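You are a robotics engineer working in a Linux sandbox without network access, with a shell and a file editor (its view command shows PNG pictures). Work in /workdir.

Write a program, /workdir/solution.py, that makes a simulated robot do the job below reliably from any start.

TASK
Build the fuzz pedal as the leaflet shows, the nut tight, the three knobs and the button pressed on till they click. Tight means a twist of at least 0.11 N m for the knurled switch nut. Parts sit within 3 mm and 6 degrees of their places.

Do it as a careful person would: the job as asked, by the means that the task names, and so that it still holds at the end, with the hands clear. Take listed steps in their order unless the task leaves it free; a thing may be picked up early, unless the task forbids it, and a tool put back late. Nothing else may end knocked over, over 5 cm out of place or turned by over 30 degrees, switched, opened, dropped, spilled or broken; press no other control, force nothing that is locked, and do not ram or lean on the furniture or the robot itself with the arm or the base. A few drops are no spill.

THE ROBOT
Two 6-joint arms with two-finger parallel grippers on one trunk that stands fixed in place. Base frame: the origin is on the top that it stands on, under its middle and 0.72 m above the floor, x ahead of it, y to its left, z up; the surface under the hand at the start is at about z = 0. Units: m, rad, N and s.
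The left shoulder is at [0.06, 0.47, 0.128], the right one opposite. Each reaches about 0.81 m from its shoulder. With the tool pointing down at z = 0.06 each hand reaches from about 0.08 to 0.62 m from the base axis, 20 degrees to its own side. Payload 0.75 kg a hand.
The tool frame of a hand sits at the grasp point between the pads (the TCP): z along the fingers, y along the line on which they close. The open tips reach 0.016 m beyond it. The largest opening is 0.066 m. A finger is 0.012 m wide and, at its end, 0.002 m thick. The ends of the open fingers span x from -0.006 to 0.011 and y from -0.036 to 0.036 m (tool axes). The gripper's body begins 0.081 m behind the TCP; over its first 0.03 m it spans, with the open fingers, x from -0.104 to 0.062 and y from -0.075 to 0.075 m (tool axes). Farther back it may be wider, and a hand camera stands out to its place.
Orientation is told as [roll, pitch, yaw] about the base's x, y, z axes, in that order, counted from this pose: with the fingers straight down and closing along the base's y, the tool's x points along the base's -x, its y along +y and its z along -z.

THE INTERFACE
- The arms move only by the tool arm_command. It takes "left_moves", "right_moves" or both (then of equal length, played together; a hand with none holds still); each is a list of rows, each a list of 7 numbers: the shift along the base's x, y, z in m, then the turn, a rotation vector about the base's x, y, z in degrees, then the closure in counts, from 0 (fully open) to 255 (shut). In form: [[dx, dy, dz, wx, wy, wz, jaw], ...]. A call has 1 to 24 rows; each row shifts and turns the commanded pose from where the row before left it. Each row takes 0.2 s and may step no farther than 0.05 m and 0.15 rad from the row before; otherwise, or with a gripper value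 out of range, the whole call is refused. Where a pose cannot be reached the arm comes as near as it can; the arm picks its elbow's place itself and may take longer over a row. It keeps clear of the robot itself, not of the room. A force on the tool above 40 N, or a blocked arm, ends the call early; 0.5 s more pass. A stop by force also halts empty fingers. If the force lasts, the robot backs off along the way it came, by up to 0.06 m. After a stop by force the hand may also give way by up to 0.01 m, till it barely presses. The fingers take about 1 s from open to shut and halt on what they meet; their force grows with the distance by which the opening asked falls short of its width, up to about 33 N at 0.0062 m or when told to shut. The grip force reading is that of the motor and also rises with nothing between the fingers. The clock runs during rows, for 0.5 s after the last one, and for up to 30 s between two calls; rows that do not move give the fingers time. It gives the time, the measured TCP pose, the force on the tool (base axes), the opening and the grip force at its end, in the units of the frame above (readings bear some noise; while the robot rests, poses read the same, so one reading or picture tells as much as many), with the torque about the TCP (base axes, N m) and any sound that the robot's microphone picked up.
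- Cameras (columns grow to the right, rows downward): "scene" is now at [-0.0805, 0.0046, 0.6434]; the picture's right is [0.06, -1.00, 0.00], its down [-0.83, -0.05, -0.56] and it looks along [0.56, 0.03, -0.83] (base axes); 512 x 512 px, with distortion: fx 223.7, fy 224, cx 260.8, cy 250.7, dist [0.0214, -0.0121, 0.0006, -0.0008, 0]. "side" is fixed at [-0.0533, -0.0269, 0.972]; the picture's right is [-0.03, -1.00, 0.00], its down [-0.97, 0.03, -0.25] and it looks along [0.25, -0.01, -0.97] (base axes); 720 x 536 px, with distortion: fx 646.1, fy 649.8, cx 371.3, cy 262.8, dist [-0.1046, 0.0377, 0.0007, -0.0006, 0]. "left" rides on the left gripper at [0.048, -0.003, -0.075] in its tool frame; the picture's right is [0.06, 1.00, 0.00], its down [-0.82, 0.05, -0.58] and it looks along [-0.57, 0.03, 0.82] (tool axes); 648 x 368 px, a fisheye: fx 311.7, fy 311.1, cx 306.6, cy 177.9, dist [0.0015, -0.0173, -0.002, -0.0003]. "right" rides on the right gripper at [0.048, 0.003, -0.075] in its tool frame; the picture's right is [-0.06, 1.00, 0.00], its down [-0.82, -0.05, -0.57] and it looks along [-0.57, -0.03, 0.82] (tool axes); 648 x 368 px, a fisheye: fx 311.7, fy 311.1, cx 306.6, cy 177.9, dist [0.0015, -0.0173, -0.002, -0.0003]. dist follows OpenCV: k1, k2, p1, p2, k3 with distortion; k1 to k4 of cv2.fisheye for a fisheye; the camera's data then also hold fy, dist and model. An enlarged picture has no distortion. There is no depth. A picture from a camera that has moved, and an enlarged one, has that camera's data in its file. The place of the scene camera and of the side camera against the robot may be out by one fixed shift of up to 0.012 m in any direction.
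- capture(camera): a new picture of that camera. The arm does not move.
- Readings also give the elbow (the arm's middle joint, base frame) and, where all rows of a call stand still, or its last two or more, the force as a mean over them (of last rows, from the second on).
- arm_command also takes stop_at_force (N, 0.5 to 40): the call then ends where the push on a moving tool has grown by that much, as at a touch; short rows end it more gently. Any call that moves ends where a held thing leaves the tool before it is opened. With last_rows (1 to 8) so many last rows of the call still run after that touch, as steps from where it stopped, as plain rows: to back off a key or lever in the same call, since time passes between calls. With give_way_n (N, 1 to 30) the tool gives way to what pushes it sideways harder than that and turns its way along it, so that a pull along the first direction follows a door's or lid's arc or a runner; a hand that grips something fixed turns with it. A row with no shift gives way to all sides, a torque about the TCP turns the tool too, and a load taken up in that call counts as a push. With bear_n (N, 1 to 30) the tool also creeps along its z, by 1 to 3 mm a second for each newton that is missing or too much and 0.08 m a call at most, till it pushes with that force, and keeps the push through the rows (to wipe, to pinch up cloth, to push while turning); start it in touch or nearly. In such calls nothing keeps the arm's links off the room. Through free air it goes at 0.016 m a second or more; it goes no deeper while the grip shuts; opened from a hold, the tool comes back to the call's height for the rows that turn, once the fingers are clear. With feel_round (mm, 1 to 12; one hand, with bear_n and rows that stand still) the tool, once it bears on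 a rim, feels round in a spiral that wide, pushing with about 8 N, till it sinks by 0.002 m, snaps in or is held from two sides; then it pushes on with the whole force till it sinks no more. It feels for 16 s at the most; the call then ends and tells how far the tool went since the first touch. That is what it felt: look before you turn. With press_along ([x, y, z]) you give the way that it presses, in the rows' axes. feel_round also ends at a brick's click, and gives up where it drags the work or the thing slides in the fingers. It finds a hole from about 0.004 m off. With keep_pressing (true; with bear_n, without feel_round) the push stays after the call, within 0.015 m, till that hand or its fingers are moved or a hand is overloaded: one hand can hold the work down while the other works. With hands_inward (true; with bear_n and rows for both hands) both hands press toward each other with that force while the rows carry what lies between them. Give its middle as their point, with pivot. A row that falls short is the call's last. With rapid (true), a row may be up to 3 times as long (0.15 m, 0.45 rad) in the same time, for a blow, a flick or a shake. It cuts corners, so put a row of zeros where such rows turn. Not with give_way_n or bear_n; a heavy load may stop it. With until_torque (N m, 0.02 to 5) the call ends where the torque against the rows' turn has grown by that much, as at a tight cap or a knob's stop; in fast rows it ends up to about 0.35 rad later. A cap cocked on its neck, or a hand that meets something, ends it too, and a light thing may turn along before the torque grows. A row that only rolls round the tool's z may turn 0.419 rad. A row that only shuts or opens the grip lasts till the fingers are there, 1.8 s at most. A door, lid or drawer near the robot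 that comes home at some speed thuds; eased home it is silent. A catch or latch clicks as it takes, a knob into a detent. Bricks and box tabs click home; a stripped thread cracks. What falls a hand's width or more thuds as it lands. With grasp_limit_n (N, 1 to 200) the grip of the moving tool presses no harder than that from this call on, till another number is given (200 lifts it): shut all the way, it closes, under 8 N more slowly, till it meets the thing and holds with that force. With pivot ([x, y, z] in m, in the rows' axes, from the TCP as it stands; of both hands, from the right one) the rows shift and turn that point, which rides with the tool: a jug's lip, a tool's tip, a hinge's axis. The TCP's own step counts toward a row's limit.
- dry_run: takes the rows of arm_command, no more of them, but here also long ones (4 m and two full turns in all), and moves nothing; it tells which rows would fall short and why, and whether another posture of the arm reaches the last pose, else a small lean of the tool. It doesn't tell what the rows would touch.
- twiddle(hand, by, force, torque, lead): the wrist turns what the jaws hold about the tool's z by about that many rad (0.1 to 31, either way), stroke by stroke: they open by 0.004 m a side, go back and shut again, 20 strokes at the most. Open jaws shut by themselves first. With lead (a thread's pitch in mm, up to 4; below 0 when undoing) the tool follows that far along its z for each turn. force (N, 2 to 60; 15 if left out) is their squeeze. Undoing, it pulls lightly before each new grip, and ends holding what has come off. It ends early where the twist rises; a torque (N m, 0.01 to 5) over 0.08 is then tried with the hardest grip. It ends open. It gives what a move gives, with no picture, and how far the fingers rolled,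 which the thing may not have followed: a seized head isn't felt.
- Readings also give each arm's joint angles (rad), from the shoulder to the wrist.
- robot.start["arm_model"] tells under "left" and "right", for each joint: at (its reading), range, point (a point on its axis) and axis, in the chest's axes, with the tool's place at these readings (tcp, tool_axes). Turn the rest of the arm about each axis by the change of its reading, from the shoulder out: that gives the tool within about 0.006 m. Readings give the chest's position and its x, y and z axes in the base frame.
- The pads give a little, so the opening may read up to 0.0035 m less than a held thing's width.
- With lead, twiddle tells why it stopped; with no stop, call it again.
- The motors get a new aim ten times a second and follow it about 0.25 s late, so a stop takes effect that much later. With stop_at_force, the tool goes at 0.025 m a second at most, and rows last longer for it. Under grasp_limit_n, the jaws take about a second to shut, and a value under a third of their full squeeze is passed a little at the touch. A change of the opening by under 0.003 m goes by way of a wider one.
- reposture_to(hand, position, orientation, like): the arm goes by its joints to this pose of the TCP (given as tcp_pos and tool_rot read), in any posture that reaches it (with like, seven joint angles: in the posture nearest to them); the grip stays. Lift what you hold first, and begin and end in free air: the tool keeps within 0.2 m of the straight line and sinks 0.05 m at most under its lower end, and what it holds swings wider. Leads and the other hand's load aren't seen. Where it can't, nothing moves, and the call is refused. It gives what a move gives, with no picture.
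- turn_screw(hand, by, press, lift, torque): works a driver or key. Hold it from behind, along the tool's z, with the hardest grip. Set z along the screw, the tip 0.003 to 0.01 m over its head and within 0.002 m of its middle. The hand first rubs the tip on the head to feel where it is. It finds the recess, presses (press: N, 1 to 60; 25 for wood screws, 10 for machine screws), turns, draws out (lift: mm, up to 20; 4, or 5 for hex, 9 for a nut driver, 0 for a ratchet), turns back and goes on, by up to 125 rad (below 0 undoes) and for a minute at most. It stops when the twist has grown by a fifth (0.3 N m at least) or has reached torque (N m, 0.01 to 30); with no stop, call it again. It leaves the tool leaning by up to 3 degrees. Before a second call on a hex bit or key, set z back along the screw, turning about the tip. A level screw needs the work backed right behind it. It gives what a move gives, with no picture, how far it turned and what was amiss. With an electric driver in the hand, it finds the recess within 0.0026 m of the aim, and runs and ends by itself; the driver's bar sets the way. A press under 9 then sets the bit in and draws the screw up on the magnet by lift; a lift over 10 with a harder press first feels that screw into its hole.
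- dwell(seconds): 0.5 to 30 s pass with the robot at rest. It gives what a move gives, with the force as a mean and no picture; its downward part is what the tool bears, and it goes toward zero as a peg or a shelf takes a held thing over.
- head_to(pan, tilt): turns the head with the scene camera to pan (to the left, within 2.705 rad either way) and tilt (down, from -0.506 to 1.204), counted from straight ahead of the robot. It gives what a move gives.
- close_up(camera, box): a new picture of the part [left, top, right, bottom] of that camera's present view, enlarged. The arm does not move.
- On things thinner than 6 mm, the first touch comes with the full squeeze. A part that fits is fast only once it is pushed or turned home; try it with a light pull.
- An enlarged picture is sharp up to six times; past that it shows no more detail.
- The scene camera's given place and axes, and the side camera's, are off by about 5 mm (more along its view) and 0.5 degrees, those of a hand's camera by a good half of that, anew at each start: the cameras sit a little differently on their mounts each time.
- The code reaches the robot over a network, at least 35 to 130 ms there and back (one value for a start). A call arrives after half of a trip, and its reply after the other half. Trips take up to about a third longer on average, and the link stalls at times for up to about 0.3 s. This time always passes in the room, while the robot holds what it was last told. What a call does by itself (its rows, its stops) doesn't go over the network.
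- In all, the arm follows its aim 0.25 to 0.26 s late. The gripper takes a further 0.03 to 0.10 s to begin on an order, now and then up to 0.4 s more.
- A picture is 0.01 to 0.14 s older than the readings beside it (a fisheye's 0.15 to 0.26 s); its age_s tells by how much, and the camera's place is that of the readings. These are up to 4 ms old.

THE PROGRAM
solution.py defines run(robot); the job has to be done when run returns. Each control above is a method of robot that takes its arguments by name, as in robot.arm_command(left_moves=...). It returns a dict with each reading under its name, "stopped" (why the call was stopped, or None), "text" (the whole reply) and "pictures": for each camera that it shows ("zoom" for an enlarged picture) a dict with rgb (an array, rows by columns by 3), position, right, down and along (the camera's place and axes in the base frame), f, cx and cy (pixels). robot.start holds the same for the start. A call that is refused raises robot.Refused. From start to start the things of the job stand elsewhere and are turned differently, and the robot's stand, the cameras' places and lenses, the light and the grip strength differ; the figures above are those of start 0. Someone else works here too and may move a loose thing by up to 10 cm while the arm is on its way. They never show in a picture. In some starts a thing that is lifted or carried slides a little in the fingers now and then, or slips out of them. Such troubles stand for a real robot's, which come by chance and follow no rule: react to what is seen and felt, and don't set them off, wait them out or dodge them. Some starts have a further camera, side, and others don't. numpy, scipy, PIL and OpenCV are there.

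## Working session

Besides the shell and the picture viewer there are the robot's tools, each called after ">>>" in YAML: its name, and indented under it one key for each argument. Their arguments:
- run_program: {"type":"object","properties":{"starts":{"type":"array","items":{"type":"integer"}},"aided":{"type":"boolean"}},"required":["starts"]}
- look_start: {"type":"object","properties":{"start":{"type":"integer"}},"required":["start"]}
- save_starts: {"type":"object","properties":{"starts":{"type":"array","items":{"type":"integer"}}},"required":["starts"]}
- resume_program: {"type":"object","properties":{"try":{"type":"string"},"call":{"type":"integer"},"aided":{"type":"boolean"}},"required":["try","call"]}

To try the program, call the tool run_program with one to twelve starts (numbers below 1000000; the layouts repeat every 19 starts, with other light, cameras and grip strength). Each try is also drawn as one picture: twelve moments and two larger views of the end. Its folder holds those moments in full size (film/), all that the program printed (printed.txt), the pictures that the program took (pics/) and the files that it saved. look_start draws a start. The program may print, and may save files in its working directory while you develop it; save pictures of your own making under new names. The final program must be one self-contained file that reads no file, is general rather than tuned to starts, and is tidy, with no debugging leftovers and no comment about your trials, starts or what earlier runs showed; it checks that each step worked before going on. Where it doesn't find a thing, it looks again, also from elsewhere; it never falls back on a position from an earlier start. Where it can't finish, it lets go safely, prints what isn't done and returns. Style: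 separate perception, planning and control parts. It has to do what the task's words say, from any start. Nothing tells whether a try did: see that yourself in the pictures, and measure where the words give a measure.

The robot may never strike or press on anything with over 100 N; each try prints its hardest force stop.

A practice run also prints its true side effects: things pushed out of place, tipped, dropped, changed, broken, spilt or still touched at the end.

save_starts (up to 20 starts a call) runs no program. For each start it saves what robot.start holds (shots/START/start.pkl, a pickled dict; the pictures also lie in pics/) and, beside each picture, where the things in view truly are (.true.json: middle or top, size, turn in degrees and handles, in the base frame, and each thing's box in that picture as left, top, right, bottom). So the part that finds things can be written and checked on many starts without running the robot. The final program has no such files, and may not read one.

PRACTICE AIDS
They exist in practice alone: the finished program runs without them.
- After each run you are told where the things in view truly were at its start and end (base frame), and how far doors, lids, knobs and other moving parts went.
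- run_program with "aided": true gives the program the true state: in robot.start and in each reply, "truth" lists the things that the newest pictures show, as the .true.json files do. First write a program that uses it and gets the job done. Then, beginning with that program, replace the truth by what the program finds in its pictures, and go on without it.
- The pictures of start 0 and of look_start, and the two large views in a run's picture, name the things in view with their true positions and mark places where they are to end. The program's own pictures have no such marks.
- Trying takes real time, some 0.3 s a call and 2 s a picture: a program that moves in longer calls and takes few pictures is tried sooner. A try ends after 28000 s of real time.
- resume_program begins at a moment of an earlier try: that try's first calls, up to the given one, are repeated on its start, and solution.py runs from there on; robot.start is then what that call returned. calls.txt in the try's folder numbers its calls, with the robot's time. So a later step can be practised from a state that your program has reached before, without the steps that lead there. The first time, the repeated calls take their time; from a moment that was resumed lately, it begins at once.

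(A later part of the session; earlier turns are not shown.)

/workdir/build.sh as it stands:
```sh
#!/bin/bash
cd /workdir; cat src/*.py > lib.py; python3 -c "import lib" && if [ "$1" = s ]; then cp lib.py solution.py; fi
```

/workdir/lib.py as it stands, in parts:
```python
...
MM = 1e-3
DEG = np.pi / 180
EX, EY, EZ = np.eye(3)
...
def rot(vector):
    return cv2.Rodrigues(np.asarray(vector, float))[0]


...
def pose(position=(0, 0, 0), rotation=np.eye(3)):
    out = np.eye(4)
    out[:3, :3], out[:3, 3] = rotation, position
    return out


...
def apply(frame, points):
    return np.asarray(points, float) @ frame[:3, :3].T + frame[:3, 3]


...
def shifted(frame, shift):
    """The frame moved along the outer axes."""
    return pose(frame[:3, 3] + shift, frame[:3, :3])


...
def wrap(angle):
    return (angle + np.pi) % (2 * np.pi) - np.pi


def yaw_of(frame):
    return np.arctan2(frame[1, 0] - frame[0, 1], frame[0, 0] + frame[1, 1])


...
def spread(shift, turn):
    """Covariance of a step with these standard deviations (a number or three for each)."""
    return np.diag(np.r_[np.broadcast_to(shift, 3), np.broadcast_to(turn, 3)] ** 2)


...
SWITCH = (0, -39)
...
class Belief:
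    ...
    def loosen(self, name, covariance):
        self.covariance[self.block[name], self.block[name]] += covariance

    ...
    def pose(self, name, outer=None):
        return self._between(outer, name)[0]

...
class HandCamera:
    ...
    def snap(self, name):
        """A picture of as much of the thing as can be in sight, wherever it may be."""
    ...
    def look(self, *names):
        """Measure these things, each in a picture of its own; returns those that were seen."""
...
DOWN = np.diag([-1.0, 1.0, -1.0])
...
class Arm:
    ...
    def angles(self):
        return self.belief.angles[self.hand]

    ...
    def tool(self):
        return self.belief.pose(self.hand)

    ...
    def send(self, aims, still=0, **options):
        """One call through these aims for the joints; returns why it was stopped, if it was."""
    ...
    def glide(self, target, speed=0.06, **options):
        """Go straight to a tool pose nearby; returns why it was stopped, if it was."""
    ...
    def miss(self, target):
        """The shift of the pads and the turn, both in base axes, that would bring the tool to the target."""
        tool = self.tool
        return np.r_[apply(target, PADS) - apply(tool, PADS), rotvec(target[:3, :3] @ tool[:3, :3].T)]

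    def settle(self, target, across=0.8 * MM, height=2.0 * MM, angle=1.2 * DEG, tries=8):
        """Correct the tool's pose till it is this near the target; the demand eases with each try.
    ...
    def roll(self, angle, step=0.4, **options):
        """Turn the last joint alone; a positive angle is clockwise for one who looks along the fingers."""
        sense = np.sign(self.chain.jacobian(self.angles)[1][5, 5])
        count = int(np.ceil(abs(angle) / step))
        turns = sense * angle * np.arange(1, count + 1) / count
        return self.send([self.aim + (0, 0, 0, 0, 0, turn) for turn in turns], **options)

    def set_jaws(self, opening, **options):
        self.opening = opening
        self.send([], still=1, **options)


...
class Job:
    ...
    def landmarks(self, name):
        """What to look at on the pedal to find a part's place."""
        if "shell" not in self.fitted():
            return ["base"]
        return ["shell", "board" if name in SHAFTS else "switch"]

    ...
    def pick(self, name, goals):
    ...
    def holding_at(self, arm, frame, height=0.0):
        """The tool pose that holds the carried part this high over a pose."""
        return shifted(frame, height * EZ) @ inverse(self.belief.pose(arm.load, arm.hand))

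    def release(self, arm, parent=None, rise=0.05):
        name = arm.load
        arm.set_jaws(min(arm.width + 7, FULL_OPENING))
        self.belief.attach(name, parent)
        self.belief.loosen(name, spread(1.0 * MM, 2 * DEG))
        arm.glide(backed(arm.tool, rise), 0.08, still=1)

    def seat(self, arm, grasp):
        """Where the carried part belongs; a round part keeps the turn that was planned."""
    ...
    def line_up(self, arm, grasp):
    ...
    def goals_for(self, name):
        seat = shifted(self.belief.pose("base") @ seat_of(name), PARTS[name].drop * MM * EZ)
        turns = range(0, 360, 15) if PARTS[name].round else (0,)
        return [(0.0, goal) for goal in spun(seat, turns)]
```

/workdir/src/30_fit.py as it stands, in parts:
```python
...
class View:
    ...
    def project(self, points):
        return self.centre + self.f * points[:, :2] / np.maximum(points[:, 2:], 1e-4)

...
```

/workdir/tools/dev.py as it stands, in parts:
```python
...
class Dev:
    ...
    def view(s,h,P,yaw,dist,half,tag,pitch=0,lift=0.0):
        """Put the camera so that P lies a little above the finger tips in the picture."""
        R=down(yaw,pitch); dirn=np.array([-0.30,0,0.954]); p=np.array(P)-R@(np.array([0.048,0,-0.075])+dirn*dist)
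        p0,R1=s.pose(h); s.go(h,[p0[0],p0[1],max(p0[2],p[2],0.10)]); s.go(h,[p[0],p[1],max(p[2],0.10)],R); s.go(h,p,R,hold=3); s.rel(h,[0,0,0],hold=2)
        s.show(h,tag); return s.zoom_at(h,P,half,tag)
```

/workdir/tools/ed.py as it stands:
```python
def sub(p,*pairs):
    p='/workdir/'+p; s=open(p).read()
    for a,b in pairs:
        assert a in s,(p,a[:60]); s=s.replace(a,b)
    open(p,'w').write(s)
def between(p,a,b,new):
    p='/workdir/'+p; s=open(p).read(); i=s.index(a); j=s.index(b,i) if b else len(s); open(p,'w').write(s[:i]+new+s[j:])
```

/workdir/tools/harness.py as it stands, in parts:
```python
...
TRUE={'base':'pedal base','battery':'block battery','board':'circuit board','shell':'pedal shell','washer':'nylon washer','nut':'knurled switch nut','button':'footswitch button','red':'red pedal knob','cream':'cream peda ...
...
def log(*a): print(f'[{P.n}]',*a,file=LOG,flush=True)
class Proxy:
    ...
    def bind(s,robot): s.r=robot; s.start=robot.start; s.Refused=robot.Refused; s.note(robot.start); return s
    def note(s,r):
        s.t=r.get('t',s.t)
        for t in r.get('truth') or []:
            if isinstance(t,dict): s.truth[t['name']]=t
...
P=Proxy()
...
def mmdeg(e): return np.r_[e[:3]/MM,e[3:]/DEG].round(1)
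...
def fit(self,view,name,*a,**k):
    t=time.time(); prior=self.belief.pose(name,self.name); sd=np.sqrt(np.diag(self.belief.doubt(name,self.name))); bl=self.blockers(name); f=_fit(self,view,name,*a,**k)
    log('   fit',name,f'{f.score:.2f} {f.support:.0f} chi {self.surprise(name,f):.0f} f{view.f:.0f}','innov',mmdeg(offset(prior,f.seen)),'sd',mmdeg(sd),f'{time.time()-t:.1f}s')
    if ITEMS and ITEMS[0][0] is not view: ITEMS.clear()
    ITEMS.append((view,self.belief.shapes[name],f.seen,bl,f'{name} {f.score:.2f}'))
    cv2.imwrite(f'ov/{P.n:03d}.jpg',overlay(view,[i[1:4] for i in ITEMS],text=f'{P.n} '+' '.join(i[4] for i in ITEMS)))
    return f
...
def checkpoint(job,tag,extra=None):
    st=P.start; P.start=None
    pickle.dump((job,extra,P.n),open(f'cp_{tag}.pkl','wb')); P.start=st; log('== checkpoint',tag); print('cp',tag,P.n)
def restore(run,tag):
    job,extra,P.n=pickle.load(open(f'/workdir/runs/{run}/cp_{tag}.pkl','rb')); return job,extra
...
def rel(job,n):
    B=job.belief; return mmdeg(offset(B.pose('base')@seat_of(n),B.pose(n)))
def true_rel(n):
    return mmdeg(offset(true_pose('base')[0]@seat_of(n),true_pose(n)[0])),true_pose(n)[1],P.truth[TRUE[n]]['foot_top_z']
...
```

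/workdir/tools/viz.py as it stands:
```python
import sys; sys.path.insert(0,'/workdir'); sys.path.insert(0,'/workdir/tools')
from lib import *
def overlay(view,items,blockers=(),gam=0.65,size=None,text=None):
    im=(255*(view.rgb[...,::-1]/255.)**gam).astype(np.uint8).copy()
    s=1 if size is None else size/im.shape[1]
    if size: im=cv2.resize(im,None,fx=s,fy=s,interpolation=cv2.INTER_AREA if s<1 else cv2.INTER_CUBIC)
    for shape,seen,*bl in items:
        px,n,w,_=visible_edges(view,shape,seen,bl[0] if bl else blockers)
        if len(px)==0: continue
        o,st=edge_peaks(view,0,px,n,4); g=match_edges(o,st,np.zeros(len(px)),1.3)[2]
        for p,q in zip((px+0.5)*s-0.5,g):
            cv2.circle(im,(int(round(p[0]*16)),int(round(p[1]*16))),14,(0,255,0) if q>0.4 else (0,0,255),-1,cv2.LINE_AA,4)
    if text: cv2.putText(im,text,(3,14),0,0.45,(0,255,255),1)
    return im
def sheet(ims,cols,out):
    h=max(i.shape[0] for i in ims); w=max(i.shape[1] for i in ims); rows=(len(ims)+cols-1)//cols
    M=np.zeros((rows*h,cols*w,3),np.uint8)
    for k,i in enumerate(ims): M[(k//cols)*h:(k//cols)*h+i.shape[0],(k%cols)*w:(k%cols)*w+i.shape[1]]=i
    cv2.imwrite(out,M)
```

>>> resume_program:
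  try: "runs/016_start7"
  call: 273
  aided: true

```text
start 7: the program ran to its end; ended at 401 s after 61 calls; force stops 0; side effects: fz shell is still touched; picture: runs/017_start7/film.png
truly, at the start (base frame, m): pedal base middle [0.178, 0.052, 0.029], turned 90.0 degrees; block battery middle [0.088, 0.135, 0.009], turned -50.0 degrees; circuit board middle [0.408, 0.085, 0.017], turned -43.0 degrees; pedal shell middle [0.386, 0.374, 0.022], turned 46.0 degrees; nylon washer middle [0.26, -0.07, 0.017], turned -90.0 degrees; knurled switch nut middle [0.348, 0.004, 0.004], turned -123.0 degrees; footswitch button middle [0.363, -0.078, 0.011], turned 101.0 degrees; blue pedal knob middle [0.202, -0.136, 0.008], turned 125.0 degrees; red pedal knob middle [0.212, 0.119, 0.008], turned -166.0 degrees; cream pedal knob middle [0.297, -0.262, 0.008], turned 99.0 degrees; boom microphone middle [0.48, -0.12, 0.287], turned 90.0 degrees; knob board middle [0.29, -0.125, 0.008], turned -90.0 degrees; case board middle [0.345, 0.278, 0.008], turned -110.0 degrees; pedal leaflet middle [0.604, 0.03, 0.133], turned -90.0 degrees; pickup leaflet middle [0.604, 0.455, 0.133], turned -90.0 degrees
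truly, at the end (base frame, m): pedal base middle [0.194, 0.056, 0.029], turned 84.0 degrees; circuit board middle [0.164, 0.059, 0.028], turned 85.0 degrees; pedal shell middle [0.195, 0.056, 0.019], turned 85.0 degrees; nylon washer middle [0.233, 0.053, 0.035], turned -82.0 degrees; knurled switch nut middle [0.233, 0.052, 0.04], turned 125.0 degrees; footswitch button middle [0.363, -0.078, 0.011], turned 101.0 degrees; blue pedal knob middle [0.202, -0.136, 0.008], turned 125.0 degrees; red pedal knob middle [0.212, 0.119, 0.008], turned -166.0 degrees; cream pedal knob middle [0.297, -0.262, 0.008], turned 99.0 degrees; knob board middle [0.29, -0.125, 0.008], turned -90.0 degrees; case board middle [0.345, 0.278, 0.008], turned -110.0 degrees; pedal leaflet middle [0.604, 0.03, 0.133], turned -90.0 degrees; boom microphone middle [0.48, -0.12, 0.287], turned 90.0 degrees
```

```bash
cd /workdir; cat runs/017_start7/log.txt | grep -v dwell | cut -c1-260
```

```text
[274] t=344  l 1 [0. 0. 0.] {'grasp_limit_n': 200} p [232.   57.9  54. ] F [3.4, -7.7, 0.1] Tz -0.01 w 19.7 31.1  
[278]    nut 172.0 [0.036, 0.044] shell 89.0 q6 2.7251 -0.01 [-0.02, 0.01, 0.02]
[279] t=349  l 8 [0. 0. 0.] {'bear_n': 12, 'keep_pressing': True} p [232.1  56.8  53.3] F [-1.2, 2.3, 14.1] Tz 0.01 w 19.1 29.2  
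[283]    nut 165.0 [0.036, 0.044] shell 88.0 q6 2.7243 0.01 [0.02, 0.01, -0.01]
[284] t=358  l 23 [ 0.1 -0.1 -0. ] {'bear_n': 12, 'keep_pressing': True, 'until_torque': 0.15} p [231.9  55.   53.4] F [1.3, -0.1, 1.1] Tz -0.1 w 19.0 29.6 stopped in row 14 (left hand): the torque grew by the amount asked; the commanded pose is now the measur
[289]    nut 137.0 [0.036, 0.044] shell 88.0 q6 2.2393 -0.1 [-0.1, -0.06, -0.07, -0.03]
[290] t=364  l 3 [ 0. -0.  0.] {'bear_n': 12, 'keep_pressing': True} p [231.8  54.9  53.4] F [-0.8, 2.0, 19.1] Tz 0.03 w 19.0 29.7  
[294]    nut 136.0 [0.036, 0.044] shell 87.0 q6 2.2399 0.03 [0.04, 0.05, 0.01]
[295] t=368  l 3 [ 0. -0.  0.] {'bear_n': 12, 'keep_pressing': True} p [232.   54.5  53.3] F [-1.5, 3.8, 17.0] Tz 0.2 w 19.0 29.9  
[299]    nut 135.0 [0.036, 0.044] shell 87.0 q6 2.2149 0.2 [0.15, 0.13, 0.12]
[300] t=372  l 3 [ 0. -0.  0.] {'bear_n': 12, 'keep_pressing': True} p [232.3  54.   53.6] F [-0.5, 1.0, 14.7] Tz 0.12 w 19.0 29.6  
[304]    nut 133.0 [0.036, 0.044] shell 87.0 q6 2.1833 0.12 [0.13, 0.1, 0.09]
[305] t=377  l 3 [ 0. -0.  0.] {'bear_n': 12, 'keep_pressing': True} p [232.3  53.6  53.6] F [0.4, 3.5, 14.9] Tz 0.2 w 19.0 29.1  
[309]    nut 131.0 [0.036, 0.044] shell 86.0 q6 2.1544 0.2 [0.17, 0.16, 0.12]
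[310] t=381  l 3 [ 0. -0.  0.] {'bear_n': 12, 'keep_pressing': True} p [232.3  53.2  53.6] F [-3.4, 6.7, 16.0] Tz 0.15 w 19.0 29.6  
[314]    nut 130.0 [0.036, 0.044] shell 86.0 q6 2.1191 0.15 [0.06, 0.04, 0.04]
[315] t=385  l 3 [ 0. -0.  0.] {'bear_n': 12, 'keep_pressing': True} p [232.3  52.7  53.5] F [-1.1, 3.1, 15.1] Tz 0.21 w 19.0 29.6  
[319]    nut 128.0 [0.036, 0.044] shell 86.0 q6 2.0947 0.21 [0.22, 0.19, 0.13]
[320] t=390  l 3 [ 0. -0.  0.] {'bear_n': 12, 'keep_pressing': True} p [232.4  52.4  53.5] F [-2.1, 2.0, 14.9] Tz 0.14 w 19.0 29.7  
[324]    nut 126.0 [0.036, 0.044] shell 86.0 q6 2.0603 0.14 [0.06, 0.06, 0.05]
[325] t=394  l 3 [ 0. -0.  0.] {'bear_n': 12, 'keep_pressing': True} p [232.4  52.2  53.5] F [-0.2, -0.9, 17.0] Tz 0.2 w 19.0 29.9  
[329]    nut 125.0 [0.036, 0.044] shell 85.0 q6 2.0319 0.2 [0.18, 0.15, 0.12]
[330] t=398  l 1 [0. 0. 0.]  p [234.8  50.6  51.4] F [0.4, 2.2, 8.1] Tz 0.07 w 29.8 0.1  
[334]    nut 125.0 [0.036, 0.044] shell 85.0 q6 2.0084 0.07 [0.06, 0.03, 0.04]
```

```bash
cd /workdir; cat > solution.py <<'E'
import sys; sys.path.insert(0,'/workdir/tools')
from harness import *
def run(robot):
    P.bind(robot); job,hand=restore('016_start7','near'); B=job.belief; arm=job.arms[hand]; P.n=284
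    arm.note(robot.start); arm.aim=arm.angles.copy(); arm.opening=0
    def show(n=1):
        T=[P.dwell(seconds=0.5)[hand+'_torque'][2] for _ in range(n)]
        P.capture(camera=hand); g=lambda n:P.truth[TRUE[n]]['yaw']
        log('   nut',g('nut'),'shell',g('shell'),'base',g('base'),'rel',g('nut')-g('base'),'q6',round(arm.angles[5]/DEG,1),arm.reply[hand+'_torque'][2],T)
    show()
    y0=P.truth['pedal shell']['yaw']
    for k in range(16):
        arm.roll(0.1,0.025,bear_n=22,keep_pressing=True); show()
        if abs(P.truth['pedal shell']['yaw']-y0)>25: break
    arm.set_jaws(30); show()
E
```

```text
(no output)
```

>>> resume_program:
  try: "runs/017_start7"
  call: 284
  aided: true

```text
start 7: the program ran to its end; ended at 401 s after 53 calls; force stops 0; side effects: fz washer is still touched; fz nut is still touched; picture: runs/018_start7/film.png
truly, at the start (base frame, m): pedal base middle [0.178, 0.052, 0.029], turned 90.0 degrees; block battery middle [0.088, 0.135, 0.009], turned -50.0 degrees; circuit board middle [0.408, 0.085, 0.017], turned -43.0 degrees; pedal shell middle [0.386, 0.374, 0.022], turned 46.0 degrees; nylon washer middle [0.26, -0.07, 0.017], turned -90.0 degrees; knurled switch nut middle [0.348, 0.004, 0.004], turned -123.0 degrees; footswitch button middle [0.363, -0.078, 0.011], turned 101.0 degrees; blue pedal knob middle [0.202, -0.136, 0.008], turned 125.0 degrees; red pedal knob middle [0.212, 0.119, 0.008], turned -166.0 degrees; cream pedal knob middle [0.297, -0.262, 0.008], turned 99.0 degrees; boom microphone middle [0.48, -0.12, 0.287], turned 90.0 degrees; knob board middle [0.29, -0.125, 0.008], turned -90.0 degrees; case board middle [0.345, 0.278, 0.008], turned -110.0 degrees; pedal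 leaflet middle [0.604, 0.03, 0.133], turned -90.0 degrees; pickup leaflet middle [0.604, 0.455, 0.133], turned -90.0 degrees
truly, at the end (base frame, m): pedal base middle [0.198, 0.052, 0.029], turned 80.0 degrees; circuit board middle [0.169, 0.056, 0.028], turned 82.0 degrees; pedal shell middle [0.199, 0.052, 0.019], turned 81.0 degrees; nylon washer middle [0.237, 0.046, 0.035], turned -95.0 degrees; knurled switch nut middle [0.237, 0.045, 0.04], turned 75.0 degrees; footswitch button middle [0.363, -0.078, 0.011], turned 101.0 degrees; blue pedal knob middle [0.202, -0.136, 0.008], turned 125.0 degrees; red pedal knob middle [0.212, 0.119, 0.008], turned -166.0 degrees; cream pedal knob middle [0.297, -0.262, 0.008], turned 99.0 degrees; knob board middle [0.29, -0.125, 0.008], turned -90.0 degrees; case board middle [0.345, 0.278, 0.008], turned -110.0 degrees; pedal leaflet middle [0.604, 0.03, 0.133], turned -90.0 degrees; boom microphone middle [0.48, -0.12, 0.287], turned 90.0 degrees
```

```bash
cd /workdir; cat runs/018_start7/log.txt | grep -v dwell | sed 's/{.*}//' | cut -c1-200
```

```text
[286]    nut 137.0 shell 88.0 base 86.0 rel 51.0 q6 128.3 -0.1 [-0.06]
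[287] t=361  l 4 [ 0. -0.  0.]  p [231.8  54.9  53.4] F [-4.1, 9.4, 25.3] Tz 0.2 w 19.1 30.1  
[289]    nut 134.0 shell 87.0 base 85.0 rel 49.0 q6 125.0 0.2 [0.12]
[290] t=363  l 4 [ 0. -0.  0.]  p [231.7  53.6  53.5] F [-3.2, 6.9, 28.1] Tz 0.25 w 19.2 29.9  
[292]    nut 131.0 shell 87.0 base 85.0 rel 46.0 q6 119.3 0.25 [0.19]
[293] t=366  l 4 [ 0. -0.  0.]  p [231.5  52.9  53.3] F [-3.7, 9.9, 28.4] Tz 0.34 w 19.5 30.1  
[295]    nut 128.0 shell 86.0 base 84.0 rel 44.0 q6 114.0 0.34 [0.17]
[296] t=368  l 4 [ 0. -0.  0.]  p [231.2  52.1  53.6] F [-4.1, 7.2, 29.6] Tz 0.26 w 19.3 30.4  
[298]    nut 125.0 shell 86.0 base 84.0 rel 41.0 q6 107.7 0.26 [0.12]
[299] t=370  l 4 [ 0. -0.  0.]  p [230.7  51.5  53.6] F [-3.3, 7.0, 29.3] Tz 0.38 w 19.2 29.6  
[301]    nut 123.0 shell 86.0 base 84.0 rel 39.0 q6 103.0 0.38 [0.29]
[302] t=373  l 4 [ 0. -0.  0.]  p [230.7  51.2  53.6] F [-3.3, 5.1, 26.2] Tz 0.36 w 19.0 29.5  
[304]    nut 117.0 shell 85.0 base 83.0 rel 34.0 q6 97.3 0.36 [0.3]
[305] t=375  l 4 [ 0. -0.  0.]  p [229.9  50.7  53.6] F [-3.8, 5.0, 24.3] Tz 0.31 w 18.2 27.3  
[307]    nut 115.0 shell 85.0 base 83.0 rel 32.0 q6 90.9 0.31 [0.26]
[308] t=378  l 4 [-0. -0.  0.]  p [228.8  50.3  53.6] F [-4.2, 4.1, 26.1] Tz 0.19 w 18.2 26.7  
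[310]    nut 114.0 shell 84.0 base 83.0 rel 31.0 q6 84.7 0.19 [0.12]
[311] t=380  l 4 [-0. -0.  0.]  p [227.9  50.2  53.4] F [-5.0, 6.4, 27.7] Tz 0.16 w 17.3 25.0  
[313]    nut 114.0 shell 84.0 base 83.0 rel 31.0 q6 78.8 0.16 [0.09]
[314] t=383  l 4 [-0. -0.  0.]  p [227.9  50.   53.3] F [-3.7, 3.7, 29.9] Tz 0.43 w 17.7 23.8  
[316]    nut 110.0 shell 84.0 base 82.0 rel 28.0 q6 74.9 0.43 [0.35]
[317] t=385  l 4 [-0. -0.  0.]  p [228.   50.1  53.3] F [-5.0, 4.5, 31.3] Tz 0.43 w 17.6 24.3  
[319]    nut 104.0 shell 83.0 base 82.0 rel 22.0 q6 69.0 0.43 [0.34]
[320] t=388  l 4 [-0. -0.  0.]  p [228.1  50.1  53.3] F [-7.1, 13.0, 26.8] Tz 0.5 w 17.2 23.2  
[322]    nut 99.0 shell 83.0 base 82.0 rel 17.0 q6 63.9 0.5 [0.37]
[323] t=390  l 4 [-0. -0.  0.]  p [228.4  50.4  53.3] F [-8.2, 13.0, 22.5] Tz 0.35 w 17.2 23.6  
[325]    nut 92.0 shell 82.0 base 81.0 rel 11.0 q6 57.2 0.35 [0.2]
[326] t=393  l 4 [-0. -0.  0.]  p [228.9  50.4  53.2] F [-5.0, 10.1, 26.9] Tz 0.33 w 17.1 23.3  
[328]    nut 86.0 shell 82.0 base 81.0 rel 5.0 q6 51.3 0.33 [0.21]
[329] t=395  l 4 [-0. -0.  0.]  p [229.3  50.4  53.3] F [-5.3, 10.6, 27.8] Tz 0.33 w 17.1 23.7  
[331]    nut 81.0 shell 81.0 base 81.0 rel 0.0 q6 45.8 0.33 [0.27]
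[332] t=398  l 4 [-0. -0.  0.]  p [230.1  50.5  53.1] F [-7.2, 10.7, 26.1] Tz 0.31 w 17.1 22.6  
[334]    nut 75.0 shell 81.0 base 80.0 rel -5.0 q6 40.2 0.31 [0.28]
[335] t=400  l 1 [0. 0. 0.]  p [226.6  45.7  53.5] F [-5.2, 7.5, 22.1] Tz 0.09 w 29.7 0.0  
[337]    nut 75.0 shell 81.0 base 80.0 rel -5.0 q6 38.2 0.09 [0.1]
```

```bash
cd /workdir; cat > solution.py <<'E'
import sys; sys.path.insert(0,'/workdir/tools')
from harness import *
def run(robot):
    P.bind(robot); job,hand=restore('015_start7','near'); B=job.belief; arm=job.arms[hand]; P.n=271
    arm.aim[5]-=5.5; arm.note(robot.start); arm.opening=30
    arm.roll(-5.5,still=1)
    B.loosen('base',spread(np.array([2,2,0])*MM,np.array([0,0,4])*DEG)); B.loosen('nut',spread(np.array([.3,.3,1])*MM,1*DEG)); arm.camera.look('shell','nut')
    p=apply(B.pose('base'),np.array([*SWITCH,0])*MM); p[2]=B.pose('nut')[2,3]+0.003+0.016
    T=pose(p,rot(yaw_of(arm.tool@pose(rotation=DOWN))*EZ)@DOWN)
    arm.settle(T,0.7*MM,0.7*MM,1*DEG,tries=8); log('miss',mmdeg(arm.miss(T)))
    def show(n=0):
        T=[P.dwell(seconds=0.5)[hand+'_torque'][2] for _ in range(n)]
        P.capture(camera=hand); g=lambda n:P.truth[TRUE[n]]['yaw']
        log('   nut',g('nut'),'shell',g('shell'),'base',g('base'),'rel',g('nut')-g('base'),'q6',round(arm.angles[5]/DEG,1),'tip',round((arm.tool[2,3]-.016-B.pose('nut')[2,3])*1000,1),arm.reply[hand+'_torque'][2],T)
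    arm.set_jaws(0,grasp_limit_n=200); show(); checkpoint(job,'near',hand)
    arm.send([],still=8,bear_n=14,keep_pressing=True); show()
    y0=P.truth['pedal shell']['yaw']
    for k in range(24):
        arm.roll(0.1,0.025,bear_n=14,keep_pressing=True); show()
        if abs(P.truth['pedal shell']['yaw']-y0)>25: break
    arm.set_jaws(30); show()
E
```

```text
(no output)
```

>>> resume_program:
  try: "runs/016_start7"
  call: 271
  aided: true

```text
start 7: the program ran to its end; ended at 383 s after 58 calls; force stops 0; side effects: fz washer is still touched; fz nut is still touched; picture: runs/019_start7/film.png
truly, at the start (base frame, m): pedal base middle [0.178, 0.052, 0.029], turned 90.0 degrees; block battery middle [0.088, 0.135, 0.009], turned -50.0 degrees; circuit board middle [0.408, 0.085, 0.017], turned -43.0 degrees; pedal shell middle [0.386, 0.374, 0.022], turned 46.0 degrees; nylon washer middle [0.26, -0.07, 0.017], turned -90.0 degrees; knurled switch nut middle [0.348, 0.004, 0.004], turned -123.0 degrees; footswitch button middle [0.363, -0.078, 0.011], turned 101.0 degrees; blue pedal knob middle [0.202, -0.136, 0.008], turned 125.0 degrees; red pedal knob middle [0.212, 0.119, 0.008], turned -166.0 degrees; cream pedal knob middle [0.297, -0.262, 0.008], turned 99.0 degrees; boom microphone middle [0.48, -0.12, 0.287], turned 90.0 degrees; knob board middle [0.29, -0.125, 0.008], turned -90.0 degrees; case board middle [0.345, 0.278, 0.008], turned -110.0 degrees; pedal leaflet middle [0.604, 0.03, 0.133], turned -90.0 degrees; pickup leaflet middle [0.604, 0.455, 0.133], turned -90.0 degrees
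truly, at the end (base frame, m): pedal base middle [0.195, 0.057, 0.029], turned 83.0 degrees; circuit board middle [0.165, 0.06, 0.028], turned 84.0 degrees; pedal shell middle [0.196, 0.057, 0.019], turned 83.0 degrees; nylon washer middle [0.234, 0.053, 0.035], turned -86.0 degrees; knurled switch nut middle [0.234, 0.052, 0.04], turned 36.0 degrees; footswitch button middle [0.363, -0.078, 0.011], turned 101.0 degrees; blue pedal knob middle [0.202, -0.136, 0.008], turned 125.0 degrees; red pedal knob middle [0.212, 0.119, 0.008], turned -166.0 degrees; cream pedal knob middle [0.297, -0.262, 0.008], turned 99.0 degrees; knob board middle [0.29, -0.125, 0.008], turned -90.0 degrees; case board middle [0.345, 0.278, 0.008], turned -110.0 degrees; pedal leaflet middle [0.604, 0.03, 0.133], turned -90.0 degrees; boom microphone middle [0.48, -0.12, 0.287], turned 90.0 degrees
cp near 277
```

```bash
cd /workdir; cat runs/019_start7/log.txt | grep -v dwell | sed 's/{.*}//; s/l 4 .* p /p/' | cut -c1-200 | awk '/   nut/{print prev, substr($0,7); prev=""; next} {if(prev!="")print prev; prev=$0}'
```

```text
[272] t=342  l 15 [ 0.1 -0.  -0. ]  p [232.2  57.1  54.7] F [3.9, -11.3, -0.5] Tz -0.07 w 30.5 0.1  
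[273]    fit shell 0.81 117 chi 1 f560 innov [-0.1 -1.4  0.1  0.3  0.1  1.8] sd [2.4 2.3 0.8 0.2 0.3 4. ] 1.0s
[274]    fit nut 0.80 92 chi 1 f1767 innov [ 0.1  0.1 -1.  -0.1 -0.1 -0. ] sd [0.5 0.5 1.2 1.1 1.1 6.5] 0.1s
[275] t=345  l 2 [1.3 3.1 4.5]  p [232.4  59.5  56. ] F [5.9, -15.1, -1.8] Tz 0.06 w 30.5 0.1  
[275] miss [-0.2  0.4  0.6 -0.2 -0.3 -0.1]
[276] t=346  l 1 [0. 0. 0.]  p [232.2  59.9  56.2] F [6.8, -14.9, 0.0] Tz -0.01 w 19.7 32.7      nut 172.0 shell 88.0 base 86.0 rel 86.0 q6 155.8 tip 2.6 -0.01 []
[277] == checkpoint near
[278] t=348  l 8 [0. 0. 0.]  p [232.3  57.7  53.5] F [0.5, -0.2, 17.8] Tz 0.0 w 18.8 32.9      nut 161.0 shell 88.0 base 86.0 rel 75.0 q6 155.9 tip -0.1 0.0 []
[280] t=349  p[232.4  57.5  53.5] F [-2.2, 4.2, 17.4] Tz 0.14 w 18.8 32.8      nut 157.0 shell 88.0 base 86.0 rel 71.0 q6 151.2 tip -0.1 0.14 []
[282] t=351  p[232.6  57.2  53.4] F [-1.7, 4.3, 19.9] Tz 0.19 w 18.8 32.9      nut 151.0 shell 88.0 base 86.0 rel 65.0 q6 145.4 tip -0.2 0.19 []
[284] t=352  p[232.5  57.1  53.4] F [-1.7, 4.1, 17.2] Tz 0.23 w 18.8 33.3      nut 146.0 shell 88.0 base 86.0 rel 60.0 q6 139.9 tip -0.2 0.23 []
[286] t=354  p[232.5  56.9  53.4] F [-0.5, -1.0, 17.4] Tz 0.21 w 18.8 33.2      nut 140.0 shell 88.0 base 85.0 rel 55.0 q6 134.4 tip -0.2 0.21 []
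[288] t=355  p[232.6  56.6  53.5] F [-0.9, -0.8, 17.2] Tz 0.17 w 18.8 33.1      nut 135.0 shell 87.0 base 85.0 rel 50.0 q6 128.6 tip -0.1 0.17 []
[290] t=356  p[232.7  56.4  53.6] F [-0.2, -1.6, 18.4] Tz 0.29 w 18.8 33.8      nut 130.0 shell 87.0 base 85.0 rel 45.0 q6 123.4 tip 0.0 0.29 []
[292] t=358  p[232.7  56.1  53.6] F [-1.3, 0.0, 20.9] Tz 0.25 w 19.0 32.7      nut 125.0 shell 87.0 base 85.0 rel 40.0 q6 117.5 tip 0.0 0.25 []
[294] t=359  p[232.7  56.   53.6] F [-2.5, 2.9, 16.9] Tz 0.31 w 19.0 32.9      nut 119.0 shell 87.0 base 85.0 rel 34.0 q6 112.2 tip 0.0 0.31 []
[296] t=361  p[232.7  55.9  53.7] F [-2.6, 3.2, 15.8] Tz 0.33 w 19.0 32.8      nut 113.0 shell 87.0 base 85.0 rel 28.0 q6 106.4 tip 0.1 0.33 []
[298] t=362  p[232.6  55.7  53.6] F [-1.8, 1.9, 17.3] Tz 0.35 w 19.0 33.2      nut 108.0 shell 87.0 base 85.0 rel 23.0 q6 100.9 tip -0.0 0.35 []
[300] t=364  p[232.6  55.5  53.6] F [-0.9, 2.3, 16.1] Tz 0.38 w 19.0 33.0      nut 103.0 shell 86.0 base 85.0 rel 18.0 q6 95.4 tip -0.0 0.38 []
[302] t=365  p[232.5  55.4  53.6] F [-1.8, 2.3, 16.2] Tz 0.41 w 19.0 32.9      nut 97.0 shell 86.0 base 85.0 rel 12.0 q6 89.7 tip -0.0 0.41 []
[304] t=366  p[232.5  55.3  53.6] F [-4.8, 6.6, 14.7] Tz 0.24 w 19.0 33.3      nut 91.0 shell 86.0 base 84.0 rel 7.0 q6 83.3 tip -0.0 0.24 []
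[306] t=368  p[232.5  55.2  53.6] F [-2.6, 2.4, 16.2] Tz 0.39 w 19.0 32.7      nut 86.0 shell 86.0 base 84.0 rel 2.0 q6 78.1 tip -0.1 0.39 []
[308] t=369  p[232.5  55.   53.8] F [-2.0, 2.5, 18.6] Tz 0.38 w 19.0 33.0      nut 80.0 shell 86.0 base 84.0 rel -4.0 q6 72.5 tip 0.1 0.38 []
[310] t=371  p[232.5  54.9  53.7] F [-0.1, -2.9, 18.0] Tz 0.43 w 19.0 33.1      nut 74.0 shell 86.0 base 84.0 rel -10.0 q6 66.8 tip 0.0 0.43 []
[312] t=372  p[232.4  54.8  53.7] F [0.5, -3.0, 18.3] Tz 0.46 w 19.0 33.0      nut 69.0 shell 85.0 base 84.0 rel -15.0 q6 61.2 tip 0.0 0.46 []
[314] t=373  p[232.3  54.8  53.7] F [-1.5, -3.9, 16.5] Tz 0.48 w 19.0 32.7      nut 65.0 shell 85.0 base 84.0 rel -19.0 q6 56.0 tip 0.0 0.48 []
[316] t=375  p[232.1  54.8  53.7] F [-0.3, -2.8, 15.6] Tz 0.53 w 19.0 33.6      nut 60.0 shell 85.0 base 84.0 rel -24.0 q6 50.3 tip -0.0 0.53 []
[318] t=376  p[232.1  54.8  53.7] F [-0.7, -2.6, 15.5] Tz 0.42 w 19.1 32.9      nut 55.0 shell 85.0 base 83.0 rel -28.0 q6 44.2 tip -0.0 0.42 []
[320] t=378  p[232.1  54.8  53.6] F [-0.7, -1.6, 19.4] Tz 0.43 w 19.1 33.1      nut 49.0 shell 84.0 base 83.0 rel -34.0 q6 38.4 tip -0.1 0.43 []
[322] t=379  p[232.1  54.8  53.5] F [-0.6, -2.4, 18.5] Tz 0.48 w 19.1 33.0      nut 44.0 shell 84.0 base 83.0 rel -39.0 q6 32.9 tip -0.2 0.48 []
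[324] t=380  p[232.1  54.9  53.5] F [-2.2, 1.4, 17.5] Tz 0.38 w 19.1 32.7      nut 40.0 shell 84.0 base 83.0 rel -43.0 q6 26.9 tip -0.2 0.38 []
[326] t=382  p[232.   55.2  53.4] F [-4.8, 6.8, 15.7] Tz 0.35 w 19.2 32.9      nut 37.0 shell 83.0 base 83.0 rel -46.0 q6 21.1 tip -0.3 0.35 []
[328] t=383  l 1 [0. 0. 0.]  p [228.   52.5  53.3] F [-4.5, 4.2, 13.7] Tz 0.11 w 30.1 0.1      nut 36.0 shell 83.0 base 83.0 rel -47.0 q6 19.1 tip -0.5 0.11 []
```

```bash
cd /workdir; python3 - <<'E'
import sys; sys.path.insert(0,'tools')
from ed import *
open('/workdir/src/30_fit.py','a').write('''def colours_at(view, seen, points):
    """The picture's colours at points of a part's frame, given as an array of rows by columns by 3."""
    pixels = view.project(apply(seen, points.reshape(-1, 3))).reshape(*points.shape[:2], 2).astype(np.float32)
    return cv2.remap(view.rgb.astype(np.float32), pixels, None, cv2.INTER_LINEAR, borderMode=cv2.BORDER_REPLICATE)


def pointer_turn(view, seen):
    """By how much a knob's pointer is turned from the y of the fitted pose, and how clearly it shows."""
    turns, radii = np.arange(180) * 2 * DEG, np.linspace(2.5, 6, 8) * MM
    points = np.dstack([-np.outer(radii, np.sin(turns)), np.outer(radii, np.cos(turns)), np.full((8, 180), 16.1 * MM)])
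    light = np.log(colours_at(view, seen, points) + 10)
    beside = np.roll(light, 15, 1), np.roll(light, -15, 1)
    stripe = np.median(np.minimum(*(np.linalg.norm(light - side, axis=2) for side in beside)), 0)
    stripe = np.convolve(np.tile(stripe, 3), np.ones(7) / 7, "same")[180:360]
    near = np.abs(wrap(turns - turns[np.argmax(stripe)])) < 25 * DEG
    return np.angle((stripe[near] ** 2 * np.exp(1j * turns[near])).sum()), stripe.max() - stripe[~near].max()


''')
E
./build.sh; cat > solution.py <<'E'
import sys; sys.path.insert(0,'/workdir/tools')
from harness import *
def relook(job,arm,name,tag):
    job.belief.loosen('base',spread(np.array([1,1,0])*MM,np.array([0,0,1])*DEG)); job.belief.loosen(name,spread(.7*MM,2*DEG))
    arm.camera.look(*job.landmarks(name),name); log(tag,rel(job,name),true_rel(name))
def run(robot):
    P.bind(robot); job,hand=restore('019_start7','near'); B=job.belief; arm=job.arms[hand]; P.n=328
    arm.note(robot.start); arm.aim=arm.angles.copy(); arm.opening=30
    arm.glide(shifted(arm.tool,.05*EZ),still=1)
    B.loosen('base',spread(np.array([4,4,0])*MM,np.array([0,0,5])*DEG)); arm.camera.look('shell','switch','nut'); log('nut',rel(job,'nut'),true_rel('nut'))
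    checkpoint(job,'tight')
    name='red'
    arm,grasp=job.pick(name,job.goals_for(name))
    v=arm.camera.snap(name); f=arm.camera.fit(v,name); log('pointer',pointer_turn(v,f.seen))
    job.line_up(arm,grasp); log('lined up',rel(job,name)); checkpoint(job,'red_lined',(arm.hand,grasp))
    for z in(.009,.005,.001):
        arm.settle(job.holding_at(arm,job.seat(arm,grasp),z),.7*MM,2*MM,tries=2); log('step',rel(job,name))
    relook(job,arm,name,'down')
    for F in (6,12,20):
        arm.send([],still=10,bear_n=F); relook(job,arm,name,'pressed')
    job.release(arm,'base',0.04); relook(job,arm,name,'released'); checkpoint(job,name)
E
```

```text
(no output)
```

>>> resume_program:
  try: "runs/019_start7"
  call: 328
  aided: true

```text
start 7: the program ran to its end; ended at 429 s after 51 calls; force stops 0; side effects: none; picture: runs/020_start7/film.png
truly, at the start (base frame, m): pedal base middle [0.178, 0.052, 0.029], turned 90.0 degrees; block battery middle [0.088, 0.135, 0.009], turned -50.0 degrees; circuit board middle [0.408, 0.085, 0.017], turned -43.0 degrees; pedal shell middle [0.386, 0.374, 0.022], turned 46.0 degrees; nylon washer middle [0.26, -0.07, 0.017], turned -90.0 degrees; knurled switch nut middle [0.348, 0.004, 0.004], turned -123.0 degrees; footswitch button middle [0.363, -0.078, 0.011], turned 101.0 degrees; blue pedal knob middle [0.202, -0.136, 0.008], turned 125.0 degrees; red pedal knob middle [0.212, 0.119, 0.008], turned -166.0 degrees; cream pedal knob middle [0.297, -0.262, 0.008], turned 99.0 degrees; boom microphone middle [0.48, -0.12, 0.287], turned 90.0 degrees; knob board middle [0.29, -0.125, 0.008], turned -90.0 degrees; case board middle [0.345, 0.278, 0.008], turned -110.0 degrees; pedal leaflet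 middle [0.604, 0.03, 0.133], turned -90.0 degrees; pickup leaflet middle [0.604, 0.455, 0.133], turned -90.0 degrees
truly, at the end (base frame, m): pedal base middle [0.195, 0.056, 0.029], turned 83.0 degrees; circuit board middle [0.165, 0.059, 0.028], turned 85.0 degrees; pedal shell middle [0.196, 0.056, 0.019], turned 84.0 degrees; nylon washer middle [0.234, 0.052, 0.035], turned -85.0 degrees; knurled switch nut middle [0.234, 0.051, 0.04], turned 37.0 degrees; footswitch button middle [0.363, -0.078, 0.011], turned 101.0 degrees; blue pedal knob middle [0.202, -0.136, 0.008], turned 125.0 degrees; red pedal knob middle [0.154, 0.044, 0.043], turned 80.0 degrees; cream pedal knob middle [0.297, -0.262, 0.008], turned 99.0 degrees; knob board middle [0.29, -0.125, 0.008], turned -90.0 degrees; case board middle [0.345, 0.278, 0.008], turned -110.0 degrees; boom microphone middle [0.48, -0.12, 0.287], turned 90.0 degrees; pedal leaflet middle [0.604, 0.03, 0.133], turned -90.0 degrees
cp tight 332
cp red_lined 355
cp red 379
```

```bash
cd /workdir; cat runs/020_start7/log.txt | cut -c1-260
```

```text
[329] t=385  l 8 [-0.7  1.7 68.1]  p [231.1  62.4  97.8] F [-0.4, -2.2, -7.7] Tz 0.05 w 30.2 0.0  
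[330]    fit shell 0.90 175 chi 3 f488 innov [-0.5 -2.3 -0.3 -0.3 -0.5 -5.2] sd [4.4 4.3 0.9 0.2 0.3 5. ] 0.4s
[331]    fit switch 0.77 31 chi 7 f1727 innov [ 0.1  0.8  0.7 -0.4  0.3 -0. ] sd [0.4 0.3 0.5 0.2 0.2 0.2] 0.2s
[332]    fit nut 0.81 114 chi 1 f1698 innov [ 0.2 -0.4 -0.3  0.1 -0.1  0. ] sd [0.4 0.4 0.6 0.4 0.4 6.5] 0.1s
[332] nut [-0.3  0.2 -0.3 -0.1 -0.1 45.1] (array([ -0.3,   0.7,   0.5,   0. ,   0. , -47. ]), 0, [0.036, 0.044])
[332] == checkpoint tight
[332]    grasp red ('left', 'cost 0.2 open 31 z-axis in part', array([ 0.,  0., -1.]), 'cam side', array([-0.2,  1. ]), array([ 1. , -0.1])) 0.2s
[333] t=388  l 7 [-15.4  58.1  -5.8]  p [218.1 117.6  98. ] F [5.1, -11.8, -1.5] Tz 0.01 w 30.2 0.0  
[334]    fit red 0.91 129 chi 1 f1551 innov [-0.7 -0.9  0.3  0.7 -0.2  0. ] sd [3.4 3.5 3.1 1.  1.  3. ] 0.2s
[334]    grasp red ('left', 'cost 0.1 open 31 z-axis in part', array([ 0.,  0., -1.]), 'cam side', array([-1.,  0.]), array([0.4, 0.9])) 0.2s
[335] t=392  l 14 [  0.8   4.1 -55.8]  p [217.8 121.7  52. ] F [0.2, -2.6, 4.3] Tz -0.06 w 30.2 0.0  
[336]    fit red 0.90 129 chi 5 f1661 innov [ 0.1  1.3 -0.7 -0.5  0.6  0.1] sd [1.3 1.9 1.1 0.4 0.3 0.6] 0.1s
[337] t=394  l 2 [ -2.2  -0.7 -13. ]  p [216.  120.5  39.2] F [1.0, -1.8, 5.1] Tz 0.05 w 30.2 0.0  
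[338] t=395  l 5 [ -0.5   0.5 -18.7]  p [215.7 120.8  20. ] F [2.0, -1.3, 5.1] Tz 0.05 w 30.2 0.0  
[339]    fit red 0.86 123 chi 1 f1756 innov [-0.2  0.4 -0.1 -0.1  0.3  0.1] sd [0.8 1.4 0.9 0.3 0.2 0.4] 0.1s
[340] t=396  l 2 [ 0.8 -2.6  3.7]  p [215.3 121.3  19.8] F [-3.6, 10.3, 0.7] Tz 0.1 w 30.2 0.0  
[341] t=397  l 2 [ 0.8 -1.3  2. ]  p [216.3 119.6  21.5] F [-3.2, 9.1, 0.6] Tz 0.08 w 30.2 0.1  
[342] t=399  l 1 [0. 0. 0.]  p [216.4 119.3  21.5] F [0.5, -0.8, 2.8] Tz 0.06 w 15.9 32.9  
[343] t=400  l 6 [ 0.1  0.2 45.2]  p [216.2 121.6  59.1] F [1.1, -1.6, -8.1] Tz 0.02 w 15.9 32.6  
[344]    fit red 0.86 105 chi 0 f1750 innov [ 0.5  0.6  0.2 -0.4 -0.5 -0.2] sd [1.1 1.4 1.1 3.  3.  3. ] 0.2s
[345]    fit red 0.86 104 chi 0 f1752 innov [-0.   0.  -0.1  0.  -0.  -0. ] sd [0.2 0.1 0.3 0.3 0.2 0.5] 0.1s
[345] pointer (np.float64(0.02162469440445593), np.float64(1.1045506106955663))
[346] t=405  l 20 [-68.1 -74.9  24.6]  p [150.4  46.3  91.4] F [-1.5, 8.3, 0.0] Tz -0.02 w 15.9 33.0  
[347]    fit red 0.77 94 chi 15 f1752 innov [-0.  -0.  -0.1 -0.2  0.3 -2.4] sd [0.2 0.1 0.3 0.3 0.2 0.5] 0.1s
[348]    fit shell 0.81 178 chi 11 f540 innov [ 0.4 -0.5 -0.7 -0.4  1.   0.2] sd [1.8 1.5 0.9 0.3 0.3 0.4] 0.1s
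[349]    fit board 0.89 17 chi 23 f1502 innov [-0.3  0.8  0.1  0.  -0.1  1.7] sd [0.3 0.3 0.6 0.3 0.3 0.2] 0.1s
[350] t=408  l 5 [  1.9  -2.7 -21.4]  p [151.8  40.   74.4] F [0.3, -2.1, 5.4] Tz -0.07 w 15.9 32.9  
[351]    fit red 0.79 96 chi 6 f1752 innov [-0.  -0.  -0.1 -0.1  0.1 -1.4] sd [0.1 0.1 0.2 0.2 0.2 0.3] 0.1s
[352]    fit shell 0.93 146 chi 2 f524 innov [-0.6 -0.9 -0.2 -0.1 -0.1 -0.3] sd [1.3 1.  0.8 0.2 0.3 0.3] 0.1s
[353]    fit board 0.87 16 chi 12 f1443 innov [-0.5  0.5 -0.1 -0.   0.1  1.1] sd [0.3 0.3 0.5 0.2 0.2 0.2] 0.1s
[354] t=409  l 2 [ 0.6  2.7 -4.8]  p [151.6  42.8  68.7] F [-0.3, -3.3, 3.9] Tz -0.03 w 15.9 33.0  
[355] t=410  l 2 [ 1.2 -1.6  3.3]  p [152.3  43.4  68.3] F [-2.5, 8.7, -1.2] Tz 0.0 w 15.9 33.3  
[355] lined up [ 1.8  0.7 12.   0.3 -0.3 -0.8]
[355] == checkpoint red_lined
[356] t=411  l 2 [-0.2  0.9 -6.9]  p [152.9  41.9  66. ] F [0.2, -1.4, 4.6] Tz -0.01 w 15.9 32.8  
[357] t=412  l 2 [-1.9  2.2 -0.4]  p [152.2  44.9  64.2] F [0.0, 4.4, 1.7] Tz 0.06 w 15.9 32.7  
[357] step [ 3.2  0.8  7.9  0.4 -0.7 -1. ]
[358] t=413  l 2 [ 0.1 -1.8 -2.6]  p [152.2  43.3  62.2] F [-0.3, 1.0, 5.0] Tz -0.04 w 15.9 32.8  
[358] step [ 1.4  0.5  5.8  0.1 -0.4 -1.2]
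[359] t=414  l 2 [ 1.4  0.6 -7.5]  p [152.4  42.9  57.2] F [0.0, -0.8, 9.5] Tz -0.03 w 15.9 32.9  heard: snap
[359] step [ 0.9  0.2  0.8  0.   0.  -1.2]
[360]    fit shell 0.88 139 chi 1 f507 innov [-0.6 -0.8 -0.3 -0.   0.3 -0.3] sd [1.6 1.3 0.8 0.2 0.3 1. ] 0.2s
[361]    fit board 0.84 16 chi 5 f1358 innov [-0.3  0.6  0.2 -0.2 -0.1  0.2] sd [0.3 0.3 0.5 0.2 0.2 0.2] 0.1s
[362]    fit red 0.86 104 chi 1 f1752 innov [-0.   0.  -0.1  0.  -0.2 -2.3] sd [0.7 0.7 0.7 2.  2.  2. ] 0.2s
[362] down [ 1.4  0.6  0.3  0.1 -0.3 -3.3] (array([-1. ,  0.2,  1. ,  0. ,  0. , -2. ]), 0, [0.035, 0.051])
[363] t=417  l 10 [0. 0. 0.] {'bear_n': 6} p [152.5  42.7  57.1] F [0.0, -2.5, 10.6] Tz 0.04 w 15.9 33.1  
[364]    fit shell 0.89 109 chi 1 f513 innov [-0.1 -0.7 -0.3 -0.1  0.1 -0.1] sd [1.2 1.1 0.5 0.2 0.2 1. ] 0.1s
[365]    fit board 0.86 17 chi 3 f1359 innov [-0.3  0.5  0.1 -0.1 -0.1  0.3] sd [0.3 0.3 0.4 0.2 0.2 0.2] 0.1s
[366]    fit red 0.86 103 chi 0 f1752 innov [-0.   0.  -0.   0.  -0.1 -0.2] sd [0.7 0.7 0.8 2.  2.  2.1] 0.2s
[366] pressed [ 1.3  0.7  0.4  0.1 -0.3 -3.6] (array([-1. ,  0.2,  1. ,  0. ,  0. , -2. ]), 0, [0.035, 0.051])
[367] t=420  l 10 [0. 0. 0.] {'bear_n': 12} p [152.6  42.1  56.9] F [-0.2, 1.5, 14.4] Tz 0.02 w 15.9 32.8  
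[368]    fit shell 0.88 109 chi 1 f510 innov [-0.3 -0.6 -0.3 -0.  -0.  -0.1] sd [1.3 1.1 0.5 0.2 0.2 1. ] 0.1s
[369]    fit board 0.87 17 chi 5 f1359 innov [-0.5  0.3  0.1 -0.2 -0.2  0.5] sd [0.3 0.3 0.4 0.2 0.2 0.2] 0.1s
[370]    fit red 0.86 105 chi 0 f1752 innov [ 0.1 -0.   0.1 -0.  -0.7 -0.1] sd [0.7 0.7 0.8 2.  2.  2.1] 0.1s
[370] pressed [ 1.2  0.7  0.3 -0.  -0.7 -3.9] (array([-2. ,  0.1,  1. ,  0. ,  0. , -2. ]), 1, [0.035, 0.051])
[371] t=424  l 10 [0. 0. 0.] {'bear_n': 20} p [152.7  40.6  56.3] F [-1.8, 5.4, 23.7] Tz 0.01 w 15.9 33.1  
[372]    fit shell 0.88 134 chi 4 f505 innov [-1.  -0.3 -0.6  0.1  0.6  0. ] sd [1.4 1.2 0.5 0.2 0.2 1. ] 0.1s
[373]    fit board 0.84 17 chi 8 f1218 innov [-0.4  0.1 -0.1 -0.1 -0.4  0.9] sd [0.3 0.3 0.4 0.2 0.2 0.2] 0.1s
[374]    fit red 0.86 106 chi 2 f1750 innov [ 0.5 -0.   0.8  0.2 -1.1 -0.5] sd [0.7 0.7 0.8 2.  2.  2.1] 0.1s
[374] pressed [ 1.2  0.5  0.2 -0.1 -1.3 -4.8] (array([-1.9, -0.9,  1. ,  0. ,  0. , -3. ]), 1, [0.035, 0.051])
[375] t=426  l 1 [0. 0. 0.]  p [152.7  40.6  56.4] F [-1.9, 2.3, -1.3] Tz -0.01 w 22.7 0.2  
[376] t=428  l 6 [ 0.9 -3.7 60. ]  p [152.6  42.   90.4] F [0.4, -1.3, -8.2] Tz -0.01 w 22.7 0.1  
[377]    fit shell 0.86 170 chi 1 f535 innov [-1.3 -0.8 -0.  -0.2  0.3 -0.2] sd [1.8 1.3 0.9 0.2 0.3 1. ] 0.1s
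[378]    fit board 0.80 14 chi 5 f1480 innov [-0.2  0.3 -0.5  0.   0.1  0.7] sd [0.3 0.3 0.5 0.2 0.2 0.2] 0.1s
[379]    fit red 0.83 119 chi 0 f1665 innov [ 0.1  0.2 -0.2  0.1  1.3 -0.5] sd [1.3 1.3 1.4 2.8 2.8 2.9] 0.1s
[379] released [ 1.1  0.6  0.4  0.2  0.1 -5.1] (array([-0.9, -0.8,  1. ,  0. ,  0. , -3. ]), 0, [0.035, 0.051])
[379] == checkpoint red
```

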